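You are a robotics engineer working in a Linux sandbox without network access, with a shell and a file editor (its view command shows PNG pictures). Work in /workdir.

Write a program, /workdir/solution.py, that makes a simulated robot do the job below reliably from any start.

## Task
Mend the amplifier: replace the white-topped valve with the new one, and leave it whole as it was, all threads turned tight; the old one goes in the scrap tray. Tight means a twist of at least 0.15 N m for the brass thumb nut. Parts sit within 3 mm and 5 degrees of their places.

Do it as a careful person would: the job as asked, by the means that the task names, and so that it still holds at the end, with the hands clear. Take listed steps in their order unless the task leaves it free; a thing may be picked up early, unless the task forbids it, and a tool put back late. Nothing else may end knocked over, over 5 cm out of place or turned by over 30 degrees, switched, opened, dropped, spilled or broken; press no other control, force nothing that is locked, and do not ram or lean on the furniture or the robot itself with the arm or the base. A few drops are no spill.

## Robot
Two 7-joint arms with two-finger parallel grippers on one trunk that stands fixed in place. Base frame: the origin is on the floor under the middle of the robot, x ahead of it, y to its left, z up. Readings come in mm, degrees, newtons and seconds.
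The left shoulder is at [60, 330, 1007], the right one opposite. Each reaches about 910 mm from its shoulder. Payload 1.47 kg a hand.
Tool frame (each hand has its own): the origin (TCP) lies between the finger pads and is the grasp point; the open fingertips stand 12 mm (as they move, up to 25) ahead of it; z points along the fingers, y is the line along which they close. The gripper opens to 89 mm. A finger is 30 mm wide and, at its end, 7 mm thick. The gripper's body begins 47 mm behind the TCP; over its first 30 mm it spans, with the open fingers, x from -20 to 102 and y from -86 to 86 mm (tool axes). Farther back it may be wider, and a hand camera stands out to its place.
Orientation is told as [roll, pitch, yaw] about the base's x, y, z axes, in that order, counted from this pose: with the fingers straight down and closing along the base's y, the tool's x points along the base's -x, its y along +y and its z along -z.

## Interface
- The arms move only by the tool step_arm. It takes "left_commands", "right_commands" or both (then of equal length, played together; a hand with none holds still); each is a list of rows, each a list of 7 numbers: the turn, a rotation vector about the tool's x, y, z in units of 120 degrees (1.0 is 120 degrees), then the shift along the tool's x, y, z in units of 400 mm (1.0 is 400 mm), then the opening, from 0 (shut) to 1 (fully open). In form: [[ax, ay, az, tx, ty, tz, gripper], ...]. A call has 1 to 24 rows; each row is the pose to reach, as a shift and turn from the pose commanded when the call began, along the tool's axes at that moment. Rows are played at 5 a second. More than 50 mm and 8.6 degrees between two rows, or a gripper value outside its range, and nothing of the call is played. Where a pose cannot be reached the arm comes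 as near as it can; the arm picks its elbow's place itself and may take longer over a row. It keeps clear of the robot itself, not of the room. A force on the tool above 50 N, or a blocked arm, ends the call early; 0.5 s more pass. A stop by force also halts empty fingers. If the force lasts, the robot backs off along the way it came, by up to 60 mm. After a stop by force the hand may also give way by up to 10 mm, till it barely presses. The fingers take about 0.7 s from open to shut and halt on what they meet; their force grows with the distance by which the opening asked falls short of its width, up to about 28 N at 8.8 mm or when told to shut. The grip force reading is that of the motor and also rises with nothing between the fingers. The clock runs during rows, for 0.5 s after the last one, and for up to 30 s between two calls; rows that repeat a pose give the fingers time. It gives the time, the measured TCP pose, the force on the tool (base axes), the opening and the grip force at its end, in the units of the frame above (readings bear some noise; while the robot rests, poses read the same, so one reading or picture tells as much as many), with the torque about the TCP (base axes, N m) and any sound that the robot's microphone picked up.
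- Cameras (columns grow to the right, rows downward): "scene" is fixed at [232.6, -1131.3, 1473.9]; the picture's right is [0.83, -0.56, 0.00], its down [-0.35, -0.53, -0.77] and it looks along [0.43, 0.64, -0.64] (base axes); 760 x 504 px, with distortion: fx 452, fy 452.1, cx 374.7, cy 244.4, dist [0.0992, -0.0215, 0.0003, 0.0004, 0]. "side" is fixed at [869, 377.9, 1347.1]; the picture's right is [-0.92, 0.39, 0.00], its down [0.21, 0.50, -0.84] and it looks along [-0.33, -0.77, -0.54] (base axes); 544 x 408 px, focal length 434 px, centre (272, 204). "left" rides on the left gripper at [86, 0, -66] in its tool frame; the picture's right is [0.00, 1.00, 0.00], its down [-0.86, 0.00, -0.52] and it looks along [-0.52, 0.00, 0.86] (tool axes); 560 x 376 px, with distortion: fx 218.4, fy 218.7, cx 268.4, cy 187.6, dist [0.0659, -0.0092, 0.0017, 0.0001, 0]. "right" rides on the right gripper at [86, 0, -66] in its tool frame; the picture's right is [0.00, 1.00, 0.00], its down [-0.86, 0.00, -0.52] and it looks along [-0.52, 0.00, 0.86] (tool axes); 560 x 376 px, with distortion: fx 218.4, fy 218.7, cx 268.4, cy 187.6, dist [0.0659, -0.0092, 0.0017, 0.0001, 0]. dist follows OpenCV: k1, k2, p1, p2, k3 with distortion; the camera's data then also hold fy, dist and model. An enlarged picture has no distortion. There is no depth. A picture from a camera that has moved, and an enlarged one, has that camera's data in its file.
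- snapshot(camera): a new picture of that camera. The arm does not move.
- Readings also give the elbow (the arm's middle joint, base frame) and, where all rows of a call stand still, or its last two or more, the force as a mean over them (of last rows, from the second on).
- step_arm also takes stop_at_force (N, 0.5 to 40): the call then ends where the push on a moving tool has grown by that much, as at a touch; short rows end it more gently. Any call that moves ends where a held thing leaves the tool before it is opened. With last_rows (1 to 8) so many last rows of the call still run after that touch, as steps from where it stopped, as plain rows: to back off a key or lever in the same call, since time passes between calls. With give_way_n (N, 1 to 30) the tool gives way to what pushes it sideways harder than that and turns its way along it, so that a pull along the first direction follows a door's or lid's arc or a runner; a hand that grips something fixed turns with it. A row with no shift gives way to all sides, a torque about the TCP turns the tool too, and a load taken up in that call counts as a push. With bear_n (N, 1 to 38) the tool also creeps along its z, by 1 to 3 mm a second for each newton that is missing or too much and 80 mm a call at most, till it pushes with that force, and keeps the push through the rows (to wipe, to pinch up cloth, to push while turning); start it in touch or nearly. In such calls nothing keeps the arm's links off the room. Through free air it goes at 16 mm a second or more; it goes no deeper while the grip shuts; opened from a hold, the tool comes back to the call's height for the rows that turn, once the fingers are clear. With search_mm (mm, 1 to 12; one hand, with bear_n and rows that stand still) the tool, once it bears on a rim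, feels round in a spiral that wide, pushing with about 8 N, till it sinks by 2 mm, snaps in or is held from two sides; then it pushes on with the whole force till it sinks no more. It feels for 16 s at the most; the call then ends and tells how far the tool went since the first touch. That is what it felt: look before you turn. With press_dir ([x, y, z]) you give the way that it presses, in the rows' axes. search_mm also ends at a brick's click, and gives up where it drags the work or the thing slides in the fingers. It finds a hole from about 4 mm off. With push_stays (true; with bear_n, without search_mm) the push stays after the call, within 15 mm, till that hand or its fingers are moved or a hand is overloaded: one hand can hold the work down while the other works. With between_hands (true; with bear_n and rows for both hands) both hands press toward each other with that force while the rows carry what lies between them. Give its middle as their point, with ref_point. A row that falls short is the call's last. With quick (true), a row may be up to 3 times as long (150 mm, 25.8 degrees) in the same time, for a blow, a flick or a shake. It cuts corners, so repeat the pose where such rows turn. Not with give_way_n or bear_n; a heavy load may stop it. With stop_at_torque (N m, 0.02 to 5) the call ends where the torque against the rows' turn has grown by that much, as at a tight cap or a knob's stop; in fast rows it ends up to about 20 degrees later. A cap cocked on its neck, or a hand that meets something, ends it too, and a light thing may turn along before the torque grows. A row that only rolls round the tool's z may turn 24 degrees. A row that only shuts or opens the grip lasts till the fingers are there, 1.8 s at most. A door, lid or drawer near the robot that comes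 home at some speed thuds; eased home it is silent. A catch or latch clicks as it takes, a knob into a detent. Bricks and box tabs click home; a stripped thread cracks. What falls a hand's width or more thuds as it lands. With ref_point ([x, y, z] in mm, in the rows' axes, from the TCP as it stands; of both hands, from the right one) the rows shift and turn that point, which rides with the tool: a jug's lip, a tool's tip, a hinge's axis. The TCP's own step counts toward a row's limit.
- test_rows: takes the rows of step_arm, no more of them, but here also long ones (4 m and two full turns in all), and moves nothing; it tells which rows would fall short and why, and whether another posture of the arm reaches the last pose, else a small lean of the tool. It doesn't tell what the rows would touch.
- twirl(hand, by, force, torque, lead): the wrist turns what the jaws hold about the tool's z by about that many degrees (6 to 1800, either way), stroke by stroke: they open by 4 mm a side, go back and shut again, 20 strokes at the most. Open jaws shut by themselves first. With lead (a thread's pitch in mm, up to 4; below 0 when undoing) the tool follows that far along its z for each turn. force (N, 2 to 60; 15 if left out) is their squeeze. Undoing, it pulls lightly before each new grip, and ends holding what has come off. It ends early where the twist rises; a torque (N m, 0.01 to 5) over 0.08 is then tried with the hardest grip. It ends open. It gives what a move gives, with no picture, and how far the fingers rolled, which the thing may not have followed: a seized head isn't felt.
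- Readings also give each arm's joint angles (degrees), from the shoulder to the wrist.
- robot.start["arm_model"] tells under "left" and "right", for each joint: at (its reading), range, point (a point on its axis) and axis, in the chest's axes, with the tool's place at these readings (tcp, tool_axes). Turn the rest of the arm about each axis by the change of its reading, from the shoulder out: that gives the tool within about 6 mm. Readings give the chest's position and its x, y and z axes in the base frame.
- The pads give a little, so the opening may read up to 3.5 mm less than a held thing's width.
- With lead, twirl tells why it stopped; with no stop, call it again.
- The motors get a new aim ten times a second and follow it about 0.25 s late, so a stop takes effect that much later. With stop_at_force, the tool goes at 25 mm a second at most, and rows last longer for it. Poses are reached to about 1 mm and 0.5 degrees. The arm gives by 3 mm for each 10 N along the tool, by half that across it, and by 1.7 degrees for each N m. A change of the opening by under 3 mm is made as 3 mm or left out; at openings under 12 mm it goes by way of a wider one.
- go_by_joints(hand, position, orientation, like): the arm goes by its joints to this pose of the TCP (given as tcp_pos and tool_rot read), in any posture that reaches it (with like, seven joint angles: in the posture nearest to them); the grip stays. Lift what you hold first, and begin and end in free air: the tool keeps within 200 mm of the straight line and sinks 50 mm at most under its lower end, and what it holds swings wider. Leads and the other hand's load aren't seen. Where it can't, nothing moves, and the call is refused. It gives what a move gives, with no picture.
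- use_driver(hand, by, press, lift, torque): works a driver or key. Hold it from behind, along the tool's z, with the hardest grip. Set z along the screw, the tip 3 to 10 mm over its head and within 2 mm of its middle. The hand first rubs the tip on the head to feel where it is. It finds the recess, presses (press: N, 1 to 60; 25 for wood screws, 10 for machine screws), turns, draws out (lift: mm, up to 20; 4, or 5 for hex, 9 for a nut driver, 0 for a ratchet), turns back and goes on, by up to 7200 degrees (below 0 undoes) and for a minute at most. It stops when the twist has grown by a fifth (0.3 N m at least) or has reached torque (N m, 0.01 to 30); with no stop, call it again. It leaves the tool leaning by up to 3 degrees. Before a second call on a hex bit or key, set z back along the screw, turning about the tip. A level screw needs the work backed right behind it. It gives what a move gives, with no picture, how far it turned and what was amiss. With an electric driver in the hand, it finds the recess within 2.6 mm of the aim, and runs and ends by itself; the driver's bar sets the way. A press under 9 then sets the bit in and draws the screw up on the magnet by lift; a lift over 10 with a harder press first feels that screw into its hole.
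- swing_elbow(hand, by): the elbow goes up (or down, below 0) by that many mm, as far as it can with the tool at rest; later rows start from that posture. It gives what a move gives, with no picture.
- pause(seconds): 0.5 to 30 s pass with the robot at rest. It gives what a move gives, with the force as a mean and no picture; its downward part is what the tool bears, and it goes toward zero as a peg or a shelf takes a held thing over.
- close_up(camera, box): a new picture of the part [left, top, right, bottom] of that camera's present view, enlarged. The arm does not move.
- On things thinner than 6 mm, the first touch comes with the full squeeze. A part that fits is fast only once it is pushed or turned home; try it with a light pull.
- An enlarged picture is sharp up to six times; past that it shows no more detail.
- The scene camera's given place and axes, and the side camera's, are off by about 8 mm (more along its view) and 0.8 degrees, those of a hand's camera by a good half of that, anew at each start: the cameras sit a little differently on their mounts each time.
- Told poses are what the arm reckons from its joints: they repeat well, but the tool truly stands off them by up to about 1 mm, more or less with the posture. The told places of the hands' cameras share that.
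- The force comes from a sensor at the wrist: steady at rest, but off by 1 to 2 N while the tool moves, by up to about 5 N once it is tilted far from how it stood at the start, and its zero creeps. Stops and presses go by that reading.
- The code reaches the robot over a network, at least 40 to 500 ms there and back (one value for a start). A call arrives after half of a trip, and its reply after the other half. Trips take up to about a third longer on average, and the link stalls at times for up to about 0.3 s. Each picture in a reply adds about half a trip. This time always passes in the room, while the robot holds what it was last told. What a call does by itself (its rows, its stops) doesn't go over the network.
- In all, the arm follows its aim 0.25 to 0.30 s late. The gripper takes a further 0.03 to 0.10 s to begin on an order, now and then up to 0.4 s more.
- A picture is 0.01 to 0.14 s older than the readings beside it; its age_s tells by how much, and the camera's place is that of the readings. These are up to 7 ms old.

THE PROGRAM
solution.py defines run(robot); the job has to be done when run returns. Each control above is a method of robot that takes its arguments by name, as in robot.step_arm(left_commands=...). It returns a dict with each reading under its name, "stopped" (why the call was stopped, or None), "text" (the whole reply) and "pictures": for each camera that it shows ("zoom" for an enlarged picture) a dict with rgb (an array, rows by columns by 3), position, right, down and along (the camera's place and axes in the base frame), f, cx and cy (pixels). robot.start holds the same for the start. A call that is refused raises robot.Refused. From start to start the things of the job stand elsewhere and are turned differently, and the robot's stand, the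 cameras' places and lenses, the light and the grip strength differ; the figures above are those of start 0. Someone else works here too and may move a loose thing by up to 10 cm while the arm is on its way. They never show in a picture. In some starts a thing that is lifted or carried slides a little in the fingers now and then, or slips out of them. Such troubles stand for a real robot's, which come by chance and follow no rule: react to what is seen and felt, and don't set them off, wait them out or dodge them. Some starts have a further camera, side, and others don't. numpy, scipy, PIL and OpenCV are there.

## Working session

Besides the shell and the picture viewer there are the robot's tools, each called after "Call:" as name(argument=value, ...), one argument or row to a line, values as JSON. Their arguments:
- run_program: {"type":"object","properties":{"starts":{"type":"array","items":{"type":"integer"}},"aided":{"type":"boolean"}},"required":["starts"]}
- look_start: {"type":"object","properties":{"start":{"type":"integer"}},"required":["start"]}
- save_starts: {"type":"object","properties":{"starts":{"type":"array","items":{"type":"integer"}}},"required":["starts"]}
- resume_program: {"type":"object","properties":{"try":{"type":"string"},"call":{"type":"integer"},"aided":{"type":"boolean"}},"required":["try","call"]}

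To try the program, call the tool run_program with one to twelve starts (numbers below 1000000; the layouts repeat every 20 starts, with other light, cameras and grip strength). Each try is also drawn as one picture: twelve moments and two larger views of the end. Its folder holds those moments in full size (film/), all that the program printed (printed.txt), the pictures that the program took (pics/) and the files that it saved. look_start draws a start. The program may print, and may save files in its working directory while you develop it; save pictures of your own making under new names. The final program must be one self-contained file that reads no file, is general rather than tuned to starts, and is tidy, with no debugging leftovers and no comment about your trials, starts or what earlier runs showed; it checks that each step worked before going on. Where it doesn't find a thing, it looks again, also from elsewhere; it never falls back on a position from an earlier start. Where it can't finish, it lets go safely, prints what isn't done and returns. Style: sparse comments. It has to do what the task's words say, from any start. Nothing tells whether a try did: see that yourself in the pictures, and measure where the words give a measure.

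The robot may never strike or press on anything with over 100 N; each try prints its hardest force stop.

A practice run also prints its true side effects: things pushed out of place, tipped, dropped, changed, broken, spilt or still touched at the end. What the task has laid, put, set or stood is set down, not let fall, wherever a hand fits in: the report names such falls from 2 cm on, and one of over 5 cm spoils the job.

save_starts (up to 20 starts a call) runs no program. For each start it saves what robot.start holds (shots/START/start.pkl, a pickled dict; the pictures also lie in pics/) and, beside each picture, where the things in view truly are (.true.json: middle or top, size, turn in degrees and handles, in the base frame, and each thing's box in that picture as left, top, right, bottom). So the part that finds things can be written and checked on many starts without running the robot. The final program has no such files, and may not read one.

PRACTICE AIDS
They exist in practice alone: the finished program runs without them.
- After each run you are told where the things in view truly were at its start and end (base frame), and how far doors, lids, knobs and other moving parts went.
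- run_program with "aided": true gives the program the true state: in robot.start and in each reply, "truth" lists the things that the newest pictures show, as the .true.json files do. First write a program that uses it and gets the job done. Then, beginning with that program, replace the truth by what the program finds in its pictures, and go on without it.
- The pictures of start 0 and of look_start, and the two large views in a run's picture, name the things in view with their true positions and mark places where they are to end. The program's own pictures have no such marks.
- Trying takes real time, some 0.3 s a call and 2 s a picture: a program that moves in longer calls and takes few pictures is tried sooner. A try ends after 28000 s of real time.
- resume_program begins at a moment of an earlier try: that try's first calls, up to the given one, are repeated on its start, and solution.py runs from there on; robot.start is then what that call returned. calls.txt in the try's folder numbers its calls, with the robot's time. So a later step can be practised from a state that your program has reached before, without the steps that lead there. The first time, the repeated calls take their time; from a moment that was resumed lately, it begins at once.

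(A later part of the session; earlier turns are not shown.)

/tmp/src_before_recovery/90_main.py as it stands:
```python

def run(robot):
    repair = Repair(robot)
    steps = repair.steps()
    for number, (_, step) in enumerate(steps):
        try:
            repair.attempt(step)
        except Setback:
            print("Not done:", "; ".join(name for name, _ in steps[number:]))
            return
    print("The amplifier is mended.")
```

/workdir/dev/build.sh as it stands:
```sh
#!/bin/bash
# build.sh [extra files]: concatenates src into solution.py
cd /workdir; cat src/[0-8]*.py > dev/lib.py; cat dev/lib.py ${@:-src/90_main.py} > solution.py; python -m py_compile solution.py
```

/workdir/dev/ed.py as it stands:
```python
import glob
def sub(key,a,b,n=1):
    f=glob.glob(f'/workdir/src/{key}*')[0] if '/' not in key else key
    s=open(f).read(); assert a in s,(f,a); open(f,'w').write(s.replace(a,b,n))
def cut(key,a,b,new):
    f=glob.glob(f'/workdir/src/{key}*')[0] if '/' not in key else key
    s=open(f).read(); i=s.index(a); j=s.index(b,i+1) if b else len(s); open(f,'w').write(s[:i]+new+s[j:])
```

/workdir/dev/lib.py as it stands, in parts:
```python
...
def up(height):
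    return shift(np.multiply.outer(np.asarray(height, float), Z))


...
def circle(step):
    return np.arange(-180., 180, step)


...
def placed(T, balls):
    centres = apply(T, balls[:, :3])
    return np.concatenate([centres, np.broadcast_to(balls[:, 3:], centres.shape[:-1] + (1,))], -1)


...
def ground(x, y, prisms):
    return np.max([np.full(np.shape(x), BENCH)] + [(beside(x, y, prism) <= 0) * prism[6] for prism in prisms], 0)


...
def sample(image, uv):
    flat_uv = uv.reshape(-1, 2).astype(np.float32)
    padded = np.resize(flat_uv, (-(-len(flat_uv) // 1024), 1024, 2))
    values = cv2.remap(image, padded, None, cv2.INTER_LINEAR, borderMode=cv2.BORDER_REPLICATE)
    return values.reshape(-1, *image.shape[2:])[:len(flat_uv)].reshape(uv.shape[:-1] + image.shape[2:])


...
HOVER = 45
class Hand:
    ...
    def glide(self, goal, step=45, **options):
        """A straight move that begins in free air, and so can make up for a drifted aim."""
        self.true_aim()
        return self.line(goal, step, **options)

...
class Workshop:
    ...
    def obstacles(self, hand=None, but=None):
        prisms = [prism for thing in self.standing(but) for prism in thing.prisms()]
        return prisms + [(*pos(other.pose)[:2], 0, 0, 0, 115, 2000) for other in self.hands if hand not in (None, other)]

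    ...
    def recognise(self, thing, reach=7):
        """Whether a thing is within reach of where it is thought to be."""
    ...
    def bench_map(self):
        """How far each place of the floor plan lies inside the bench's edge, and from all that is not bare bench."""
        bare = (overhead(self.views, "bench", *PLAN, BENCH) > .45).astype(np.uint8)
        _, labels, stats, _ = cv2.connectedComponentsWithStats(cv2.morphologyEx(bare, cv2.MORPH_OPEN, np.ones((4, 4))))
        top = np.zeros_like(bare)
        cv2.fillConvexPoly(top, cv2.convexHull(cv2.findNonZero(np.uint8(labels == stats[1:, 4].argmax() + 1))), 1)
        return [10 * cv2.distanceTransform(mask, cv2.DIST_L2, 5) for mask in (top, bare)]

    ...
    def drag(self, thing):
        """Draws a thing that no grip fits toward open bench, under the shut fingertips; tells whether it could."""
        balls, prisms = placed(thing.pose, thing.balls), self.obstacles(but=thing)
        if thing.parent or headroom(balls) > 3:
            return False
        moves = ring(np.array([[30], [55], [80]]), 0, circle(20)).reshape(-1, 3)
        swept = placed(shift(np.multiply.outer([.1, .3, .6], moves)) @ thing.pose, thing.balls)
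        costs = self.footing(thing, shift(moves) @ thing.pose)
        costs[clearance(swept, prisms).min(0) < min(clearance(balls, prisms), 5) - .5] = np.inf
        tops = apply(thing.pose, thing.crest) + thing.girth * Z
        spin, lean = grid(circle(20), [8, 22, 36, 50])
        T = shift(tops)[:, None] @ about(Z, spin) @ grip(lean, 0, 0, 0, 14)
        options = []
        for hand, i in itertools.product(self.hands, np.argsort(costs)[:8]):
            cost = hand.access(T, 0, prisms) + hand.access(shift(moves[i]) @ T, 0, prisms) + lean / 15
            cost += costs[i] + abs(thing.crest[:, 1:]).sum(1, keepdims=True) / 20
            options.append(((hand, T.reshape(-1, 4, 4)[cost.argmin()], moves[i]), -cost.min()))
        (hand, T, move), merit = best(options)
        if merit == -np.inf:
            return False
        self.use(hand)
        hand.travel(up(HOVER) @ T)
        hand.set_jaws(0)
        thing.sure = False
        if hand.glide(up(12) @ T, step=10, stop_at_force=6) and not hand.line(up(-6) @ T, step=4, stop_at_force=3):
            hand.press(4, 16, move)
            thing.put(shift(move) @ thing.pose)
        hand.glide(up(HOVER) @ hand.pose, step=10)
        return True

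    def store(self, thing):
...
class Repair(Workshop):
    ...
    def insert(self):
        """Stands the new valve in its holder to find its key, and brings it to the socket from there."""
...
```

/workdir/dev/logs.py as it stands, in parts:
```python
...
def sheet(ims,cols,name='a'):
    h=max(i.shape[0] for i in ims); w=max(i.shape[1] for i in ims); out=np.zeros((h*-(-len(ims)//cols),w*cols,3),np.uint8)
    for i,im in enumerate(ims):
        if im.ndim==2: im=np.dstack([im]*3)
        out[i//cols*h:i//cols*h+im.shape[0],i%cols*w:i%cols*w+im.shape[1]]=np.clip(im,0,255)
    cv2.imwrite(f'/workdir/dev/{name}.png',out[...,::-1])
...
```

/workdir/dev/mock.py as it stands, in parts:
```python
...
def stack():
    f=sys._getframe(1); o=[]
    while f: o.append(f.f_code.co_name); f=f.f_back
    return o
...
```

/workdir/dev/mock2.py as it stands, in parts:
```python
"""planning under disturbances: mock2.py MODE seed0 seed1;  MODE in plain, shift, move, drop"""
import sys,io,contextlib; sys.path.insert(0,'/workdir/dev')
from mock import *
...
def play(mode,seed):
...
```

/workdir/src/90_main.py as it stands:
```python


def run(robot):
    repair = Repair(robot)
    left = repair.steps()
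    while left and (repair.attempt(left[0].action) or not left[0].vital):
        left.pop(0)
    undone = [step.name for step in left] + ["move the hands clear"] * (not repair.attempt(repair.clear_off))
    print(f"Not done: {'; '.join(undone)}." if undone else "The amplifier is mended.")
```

```bash
cd /workdir; sed -E 's/ T \[[^]]*\]//' runs/024_start56/trace.txt | cut -c1-200
```

```text
0 615 start r  [316.0 -466.1 1156.6] [0.1 -0.1 152.1] F [0.2 0.0 0.5] o 43.6  
# ===== put the bar back
1 618 go_by l travel<park<use<observer<lookouts<search [315.2 466.2 1156.6] [0.2 0.2 -152.1] F [-0.2 -0.2 0.2] o 70.3  
2 622 go_by r travel<<genexpr><face<lookouts<search<find [666.0 -96.9 931.2] [20.4 22.6 -36.3] F [0.4 0.4 0.5] o 43.6  
4 627 go_by r travel<park<use<observer<glances<recognise [316.3 -465.8 1156.8] [0.2 0.1 151.7] F [0.2 0.0 0.4] o 43.6  
5 630 go_by l travel<<genexpr><face<glances<recognise<sear [617.5 -13.7 875.8] [-0.1 31.1 -158.7] F [-1.9 -0.7 0.2] o 70.3  
6 631 step_ l glide<travel<<genexpr><face<glances<recognis [618.0 -13.4 840.5] [0.0 31.1 -158.7] F [-1.7 -0.9 0.4] o 70.3  
# fit bar reach 3 sup 0.80 moved [ 0. -0.  0.] err [-0.1 -0.7  0. ] yaw 165.5/165.0 tilt 0.0/0 0.2s
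# route bar inf None 0.0s
# route bar inf None 0.0s
# route bar inf None 0.0s
8 644 step_ l glide<travel<park<use<drag [618.3 -13.7 875.6] [0.1 31.1 -158.7] F [-1.4 -0.7 0.2] o 70.3  
9 646 go_by l travel<park<use<drag<fetch<refit_bar [315.5 466.7 1157.0] [0.1 0.1 -152.3] F [0.3 -0.4 0.4] o 70.3  
10 649 go_by r travel<drag<fetch<refit_bar [658.9 11.9 893.9] [0.1 21.6 -159.9] F [0.5 0.4 0.3] o 43.6  
11 650 step_ r glide<travel<drag<fetch<refit_bar [658.6 11.9 825.8] [0.0 22.1 -160.0] F [0.5 0.1 0.6] o 43.6  
12 652 step_ r set_jaws<drag<fetch<refit_bar [659.1 11.6 826.5] [0.1 22.5 -159.9] F [0.7 -0.1 0.6] o 0.0  
13 654 step_ r glide<drag<fetch<refit_bar [658.2 10.9 790.8] [-0.1 22.0 -160.0] F [0.4 0.1 0.6] o 0.0 {'_force': 6} 
14 656 step_ r drag<fetch<refit_bar [658.7 11.6 779.7] [-0.1 22.0 -160.0] F [0.3 0.0 0.6] o 0.0 {'_force': 3} stopped in row 6 (right hand): force
15 660 step_ r press<drag<fetch<refit_bar [686.1 -35.8 779.8] [-0.3 22.0 -160.1] F [-0.7 1.4 4.4] o 0.0 {'bear_n': 4} 
16 662 step_ r glide<drag<fetch<refit_bar [686.1 -36.3 822.6] [-0.2 21.9 -160.0] F [0.3 0.1 0.1] o 0.0  
17 665 go_by r travel<<genexpr><face<lookouts<search<find [584.8 -76.3 914.5] [-5.5 50.9 -168.4] F [0.8 0.1 1.1] o 0.0  
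19 669 go_by r travel<park<use<observer<glances<recognise [315.4 -466.0 1157.1] [0.0 0.1 151.8] F [0.1 0.3 0.5] o 0.0  
20 673 go_by l travel<<genexpr><face<glances<recognise<sear [567.0 24.5 875.8] [-0.1 31.1 -117.1] F [-1.4 -1.0 2.5] o 70.3  
21 674 step_ l glide<travel<<genexpr><face<glances<recognis [567.2 25.8 840.8] [-0.1 31.1 -117.1] F [-0.9 -1.4 2.4] o 70.3  
# fit bar reach 3 sup 0.27 moved [ 0. -0.  0.] err [-101.5   77.9    0. ] yaw 163.9/165.0 tilt 0.0/0 0.1s
23 676 step_ l glide<arch<travel<<genexpr><face<glances [581.4 19.4 839.6] [-11.8 30.6 -123.2] F [-0.5 -1.5 3.2] o 70.3  
# fit bar reach 3 sup 0.28 moved [-0.1  0.   0. ] err [-100.9   79.1    0. ] yaw 164.0/165.0 tilt 0.0/0 0.1s
25 679 step_ l glide<arch<travel<<genexpr><face<glances [603.7 13.1 842.5] [0.1 30.9 -116.4] F [-0.9 -1.3 2.4] o 70.3  
# fit bar reach 3 sup 0.24 moved [ 0. -0.  0.] err [-65.4  67.6   0. ] yaw 164.0/165.0 tilt 0.0/0 0.2s
27 682 step_ l glide<arch<travel<<genexpr><face<glances [618.1 16.5 843.2] [-8.3 24.2 -120.5] F [-0.3 -1.0 2.5] o 70.3  
# fit bar reach 3 sup 0.22 moved [-0. -0.  0.] err [-66.9  64.4   0. ] yaw 164.1/165.0 tilt 0.0/0 0.1s
29 684 step_ l glide<travel<park<use<observer [618.3 16.7 877.9] [-8.3 24.2 -120.5] F [-0.4 -1.2 2.4] o 70.3  
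30 687 go_by l travel<park<use<observer<lookouts<search [315.7 466.4 1156.8] [-0.1 0.3 -152.1] F [0.2 -0.7 0.3] o 70.3  
31 690 go_by r travel<<genexpr><face<lookouts<search<find [654.8 45.7 954.2] [14.5 4.4 -110.1] F [0.2 -0.6 0.1] o 0.0  
33 693 step_ r glide<arch<travel<<genexpr><face<glances [672.0 -69.6 842.3] [0.2 31.2 -104.6] F [0.7 -0.5 0.5] o 0.0  
34 694 step_ r glide<travel<<genexpr><face<glances<recognis [671.3 -66.3 841.2] [-0.4 31.1 -104.4] F [0.6 0.3 0.6] o 0.0  
# fit bar reach 3 sup 0.93 moved [0. 0. 0.] err [-0.2 -0.6  0. ] yaw 164.7/165.0 tilt 0.0/0 0.2s
# route bar 7.2 ('left', 'lean 10', array([-0.,  3., 16.]), 'goal', array([610., 214., 890.]), 'tilt 0') 0.1s
36 698 go_by r travel<park<use<take<pick<fetch [315.5 -466.1 1157.6] [-0.1 0.2 152.1] F [-0.1 0.5 0.6] o 0.0  
37 701 go_by l travel<take<pick<fetch<refit_bar [670.0 -29.0 881.8] [-0.1 9.6 164.7] F [-0.5 -0.3 -0.5] o 70.3  
38 702 step_ l glide<travel<take<pick<fetch<refit_bar [670.5 -29.2 812.4] [-0.1 10.2 164.8] F [-0.6 -0.2 -0.4] o 70.3  
39 703 step_ l set_jaws<take<pick<fetch<refit_bar [670.5 -29.2 812.5] [-0.1 10.2 164.8] F [-0.7 -0.2 -0.2] o 57.6  
# fit bar reach 7 sup 0.82 moved [-0.9  0.4  0. ] err [-1.1 -0.2  0. ] yaw 165.0/165.0 tilt 0.0/0 0.4s
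41 705 step_ l glide<take<pick<fetch<refit_bar [670.8 -29.3 807.3] [-0.1 10.2 164.8] F [-0.3 -0.3 -0.7] o 57.6  
42 708 step_ l glide<take<pick<fetch<refit_bar [677.7 -30.7 767.3] [-0.1 10.2 164.8] F [-0.5 -0.2 -0.2] o 57.6 {'_force': 6} 
43 710 step_ l set_jaws<take<pick<fetch<refit_bar [677.7 -30.8 767.7] [-0.1 10.2 164.8] F [-0.7 -0.4 -0.5] o 38.9  
44 712 step_ l lift<pick<fetch<refit_bar [677.3 -30.4 813.3] [-0.1 10.3 164.8] F [-0.7 -0.3 -1.1] o 38.9 {'_force': 22} 
45 715 step_ l glide<arch<travel<overlook<aim_at<refit_bar [676.8 -30.1 950.8] [0.0 10.8 164.8] F [-0.7 -0.3 -1.1] o 38.9  
46 718 step_ l glide<arch<travel<overlook<aim_at<refit_bar [608.5 211.9 951.0] [-0.2 10.1 -106.5] F [-0.3 -0.6 0.3] o 38.9  
# fit amplifier reach 7 sup 0.70 moved [0. 0. 0.] err [-0.5  0.3  0. ] yaw -106.1/-106.0 tilt 0.0/0 0.5s
# held bar err [ 0.1 -1.   0.3] yaw -106.2/-107.0 tilt 0.1/0
48 720 step_ l glide<touch<seat<refit_bar [607.8 211.9 930.9] [-0.2 10.1 -106.5] F [-0.4 -0.7 0.6] o 38.9  
49 722 step_ l touch<seat<refit_bar [607.9 211.9 931.0] [-0.2 10.1 -106.5] F [-0.4 -0.8 0.5] o 38.9  
50 724 step_ l glide<touch<seat<refit_bar [609.2 211.9 906.3] [-0.2 10.1 -106.5] F [-0.1 -0.6 1.0] o 38.9 {'_force': 4} stopped in row 9 (left hand): force
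51 725 step_ l set_jaws<let_go<refit_bar [609.2 211.9 906.3] [-0.2 10.1 -106.6] F [-0.4 -0.5 0.8] o 58.3  
52 727 step_ l glide<let_go<refit_bar [607.1 204.6 950.2] [-0.2 10.1 -106.6] F [-0.6 -0.5 1.2] o 58.3  
# let go ('bar', 'err [-0.4 -1.1  0. ] yaw -106.1/-107.0 tilt 0.0/0')
# fit bar reach 3 sup 0.86 moved [0.6 0.1 0. ] err [ 0.1 -0.9  0. ] yaw -106.2/-107.0 tilt 0.0/0 0.3s
```

```bash
cd /workdir; python - <<'E'
import sys; sys.path.insert(0,'/workdir/dev')
from ed import *
sub('60','''        hand.glide(up(HOVER) @ hand.pose, step=10)
        return True''','''        hand.glide(up(HOVER) @ hand.pose, step=10)
        self.recognise(thing, 14)
        return True''')
E
dev/build.sh; cat > dev/plan.py <<'E'
"""top view of a workshop state"""
import cv2,numpy as np,lib as L
def plan(w,R=None,name=None,extra=()):
    x,y=np.meshgrid(np.arange(1150,200,-2.),np.arange(900,-1000,-2.),indexing='ij')
    g=L.ground(x,y,w.obstacles()); im=np.dstack([np.where(g>740,np.clip(200-(g-740),30,255),245)]*3).astype(np.uint8)
    inl,emp=w.bench_map(); uv=np.stack([(y+1200)/10,(x+200)/10],-1)
    im[L.sample(inl,uv)<1]=(120,120,170); im[(L.sample(emp,uv)<1)&(g<=740)&(L.sample(inl,uv)>=1)]=(200,200,120)
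    for t in w.things:
        if t.offset is not None and hasattr(t,'width'):
            for bx,by,bz,r in L.placed(t.pose,t.balls): cv2.circle(im,(int((900-by)/2),int((1150-bx)/2)),int(r/2),(255,0,0) if t.parent is None else (0,150,0),1)
    for h in w.hands: cv2.circle(im,(int((900-h.chain.shoulder[1])/2),int((1150-h.chain.shoulder[0])/2)),350,(0,0,255),1)
    for p in extra: cv2.circle(im,(int((900-p[1])/2),int((1150-p[0])/2)),2,(255,0,255),-1)
    return im
E
cat > /tmp/t.py <<'E'
import sys; sys.path.insert(0,'/workdir/dev')
from mock2 import *; from plan import plan; from logs import sheet
ims=[]
for a in sys.argv[2:]:
    m,s=a.split(':'); R,w=play(m,int(s)); ims.append(plan(w))
sheet(ims,2,sys.argv[1])
E
(python -W ignore /tmp/t.py a drop:200 drop:220 shift:110 | cut -c1-420) & (python -W ignore /tmp/t.py b shift:125 shift:133 shift:129 | cut -c1-420); wait
```

```text
shift 125 L5 ok 334 59s nR65 fR0 sR0 bR0 oR30 nR0 bR0 sR0 fR0 ['DRAG new valve True 55'] 
shift 133 L13 ok 385 74s nR130 nR90 fR0 sR0 bR10 oL30 nR0 bR10 sL8 sR0 fR20 fR0 ['DRAG new valve True 55', 'DRAG new valve True 30'] 
shift 129 L9 FAILED put the old valve in the scrap tray 179 31s nR90 nR45 fR0 sR0 bR0 ['DRAG old valve False 0', 'DRAG old valve False 0', 'DRAG old valve False 0', 'DRAG old valve False 0', 'DRAG old valve False 0'] {'no hand can bring the old valve where it belongs': 5}
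drop 200 L0 FAILED tighten the second nut 294 44s unreach@cal<use<observer nR90 nR65 fR0 sR0 bR0 oR20 nR16 nR16 bR0 sR0 ['DROP new valve [ 613. -668.] tilt 91 gap 53', 'DROP second nut [ 750. -216.] tilt 90 gap 5', 'DRAG second nut False 0', 'DRAG second nut False 0', 'DRAG second nut False 0', 'DRAG second nut False 0'] {'the second nut could not be laid on the bench': 4}
drop 220 L0 ok 402 84s unreach@cal<use<observer nR90 nR65 fR0 sR0 bR0 oR20 oR78 nR16 nR78 nR16 bR0 sR0 fR0 ['DROP old valve [561. -60.] tilt 91 gap 6', 'DRAG old valve True 80', 'DROP new valve [ 571. -829.] tilt 91 gap 9'] 
shift 110 L10 FAILED stand the new valve in its holder 305 242s unreach@cal<use<observer ['DRAG new valve True 55', 'DRAG new valve True 30', 'DRAG new valve True 30', 'DRAG new valve True 30', 'DRAG new valve True 30', 'DRAG new valve True 30', 'DRAG new valve True 30', 'DRAG new valve True 30', 'DRAG new valve True 30', 'DRAG new valve True 30', 'DRAG new valve True 30', 'DRAG new valve True 30', 'DRAG new valve Tr
```

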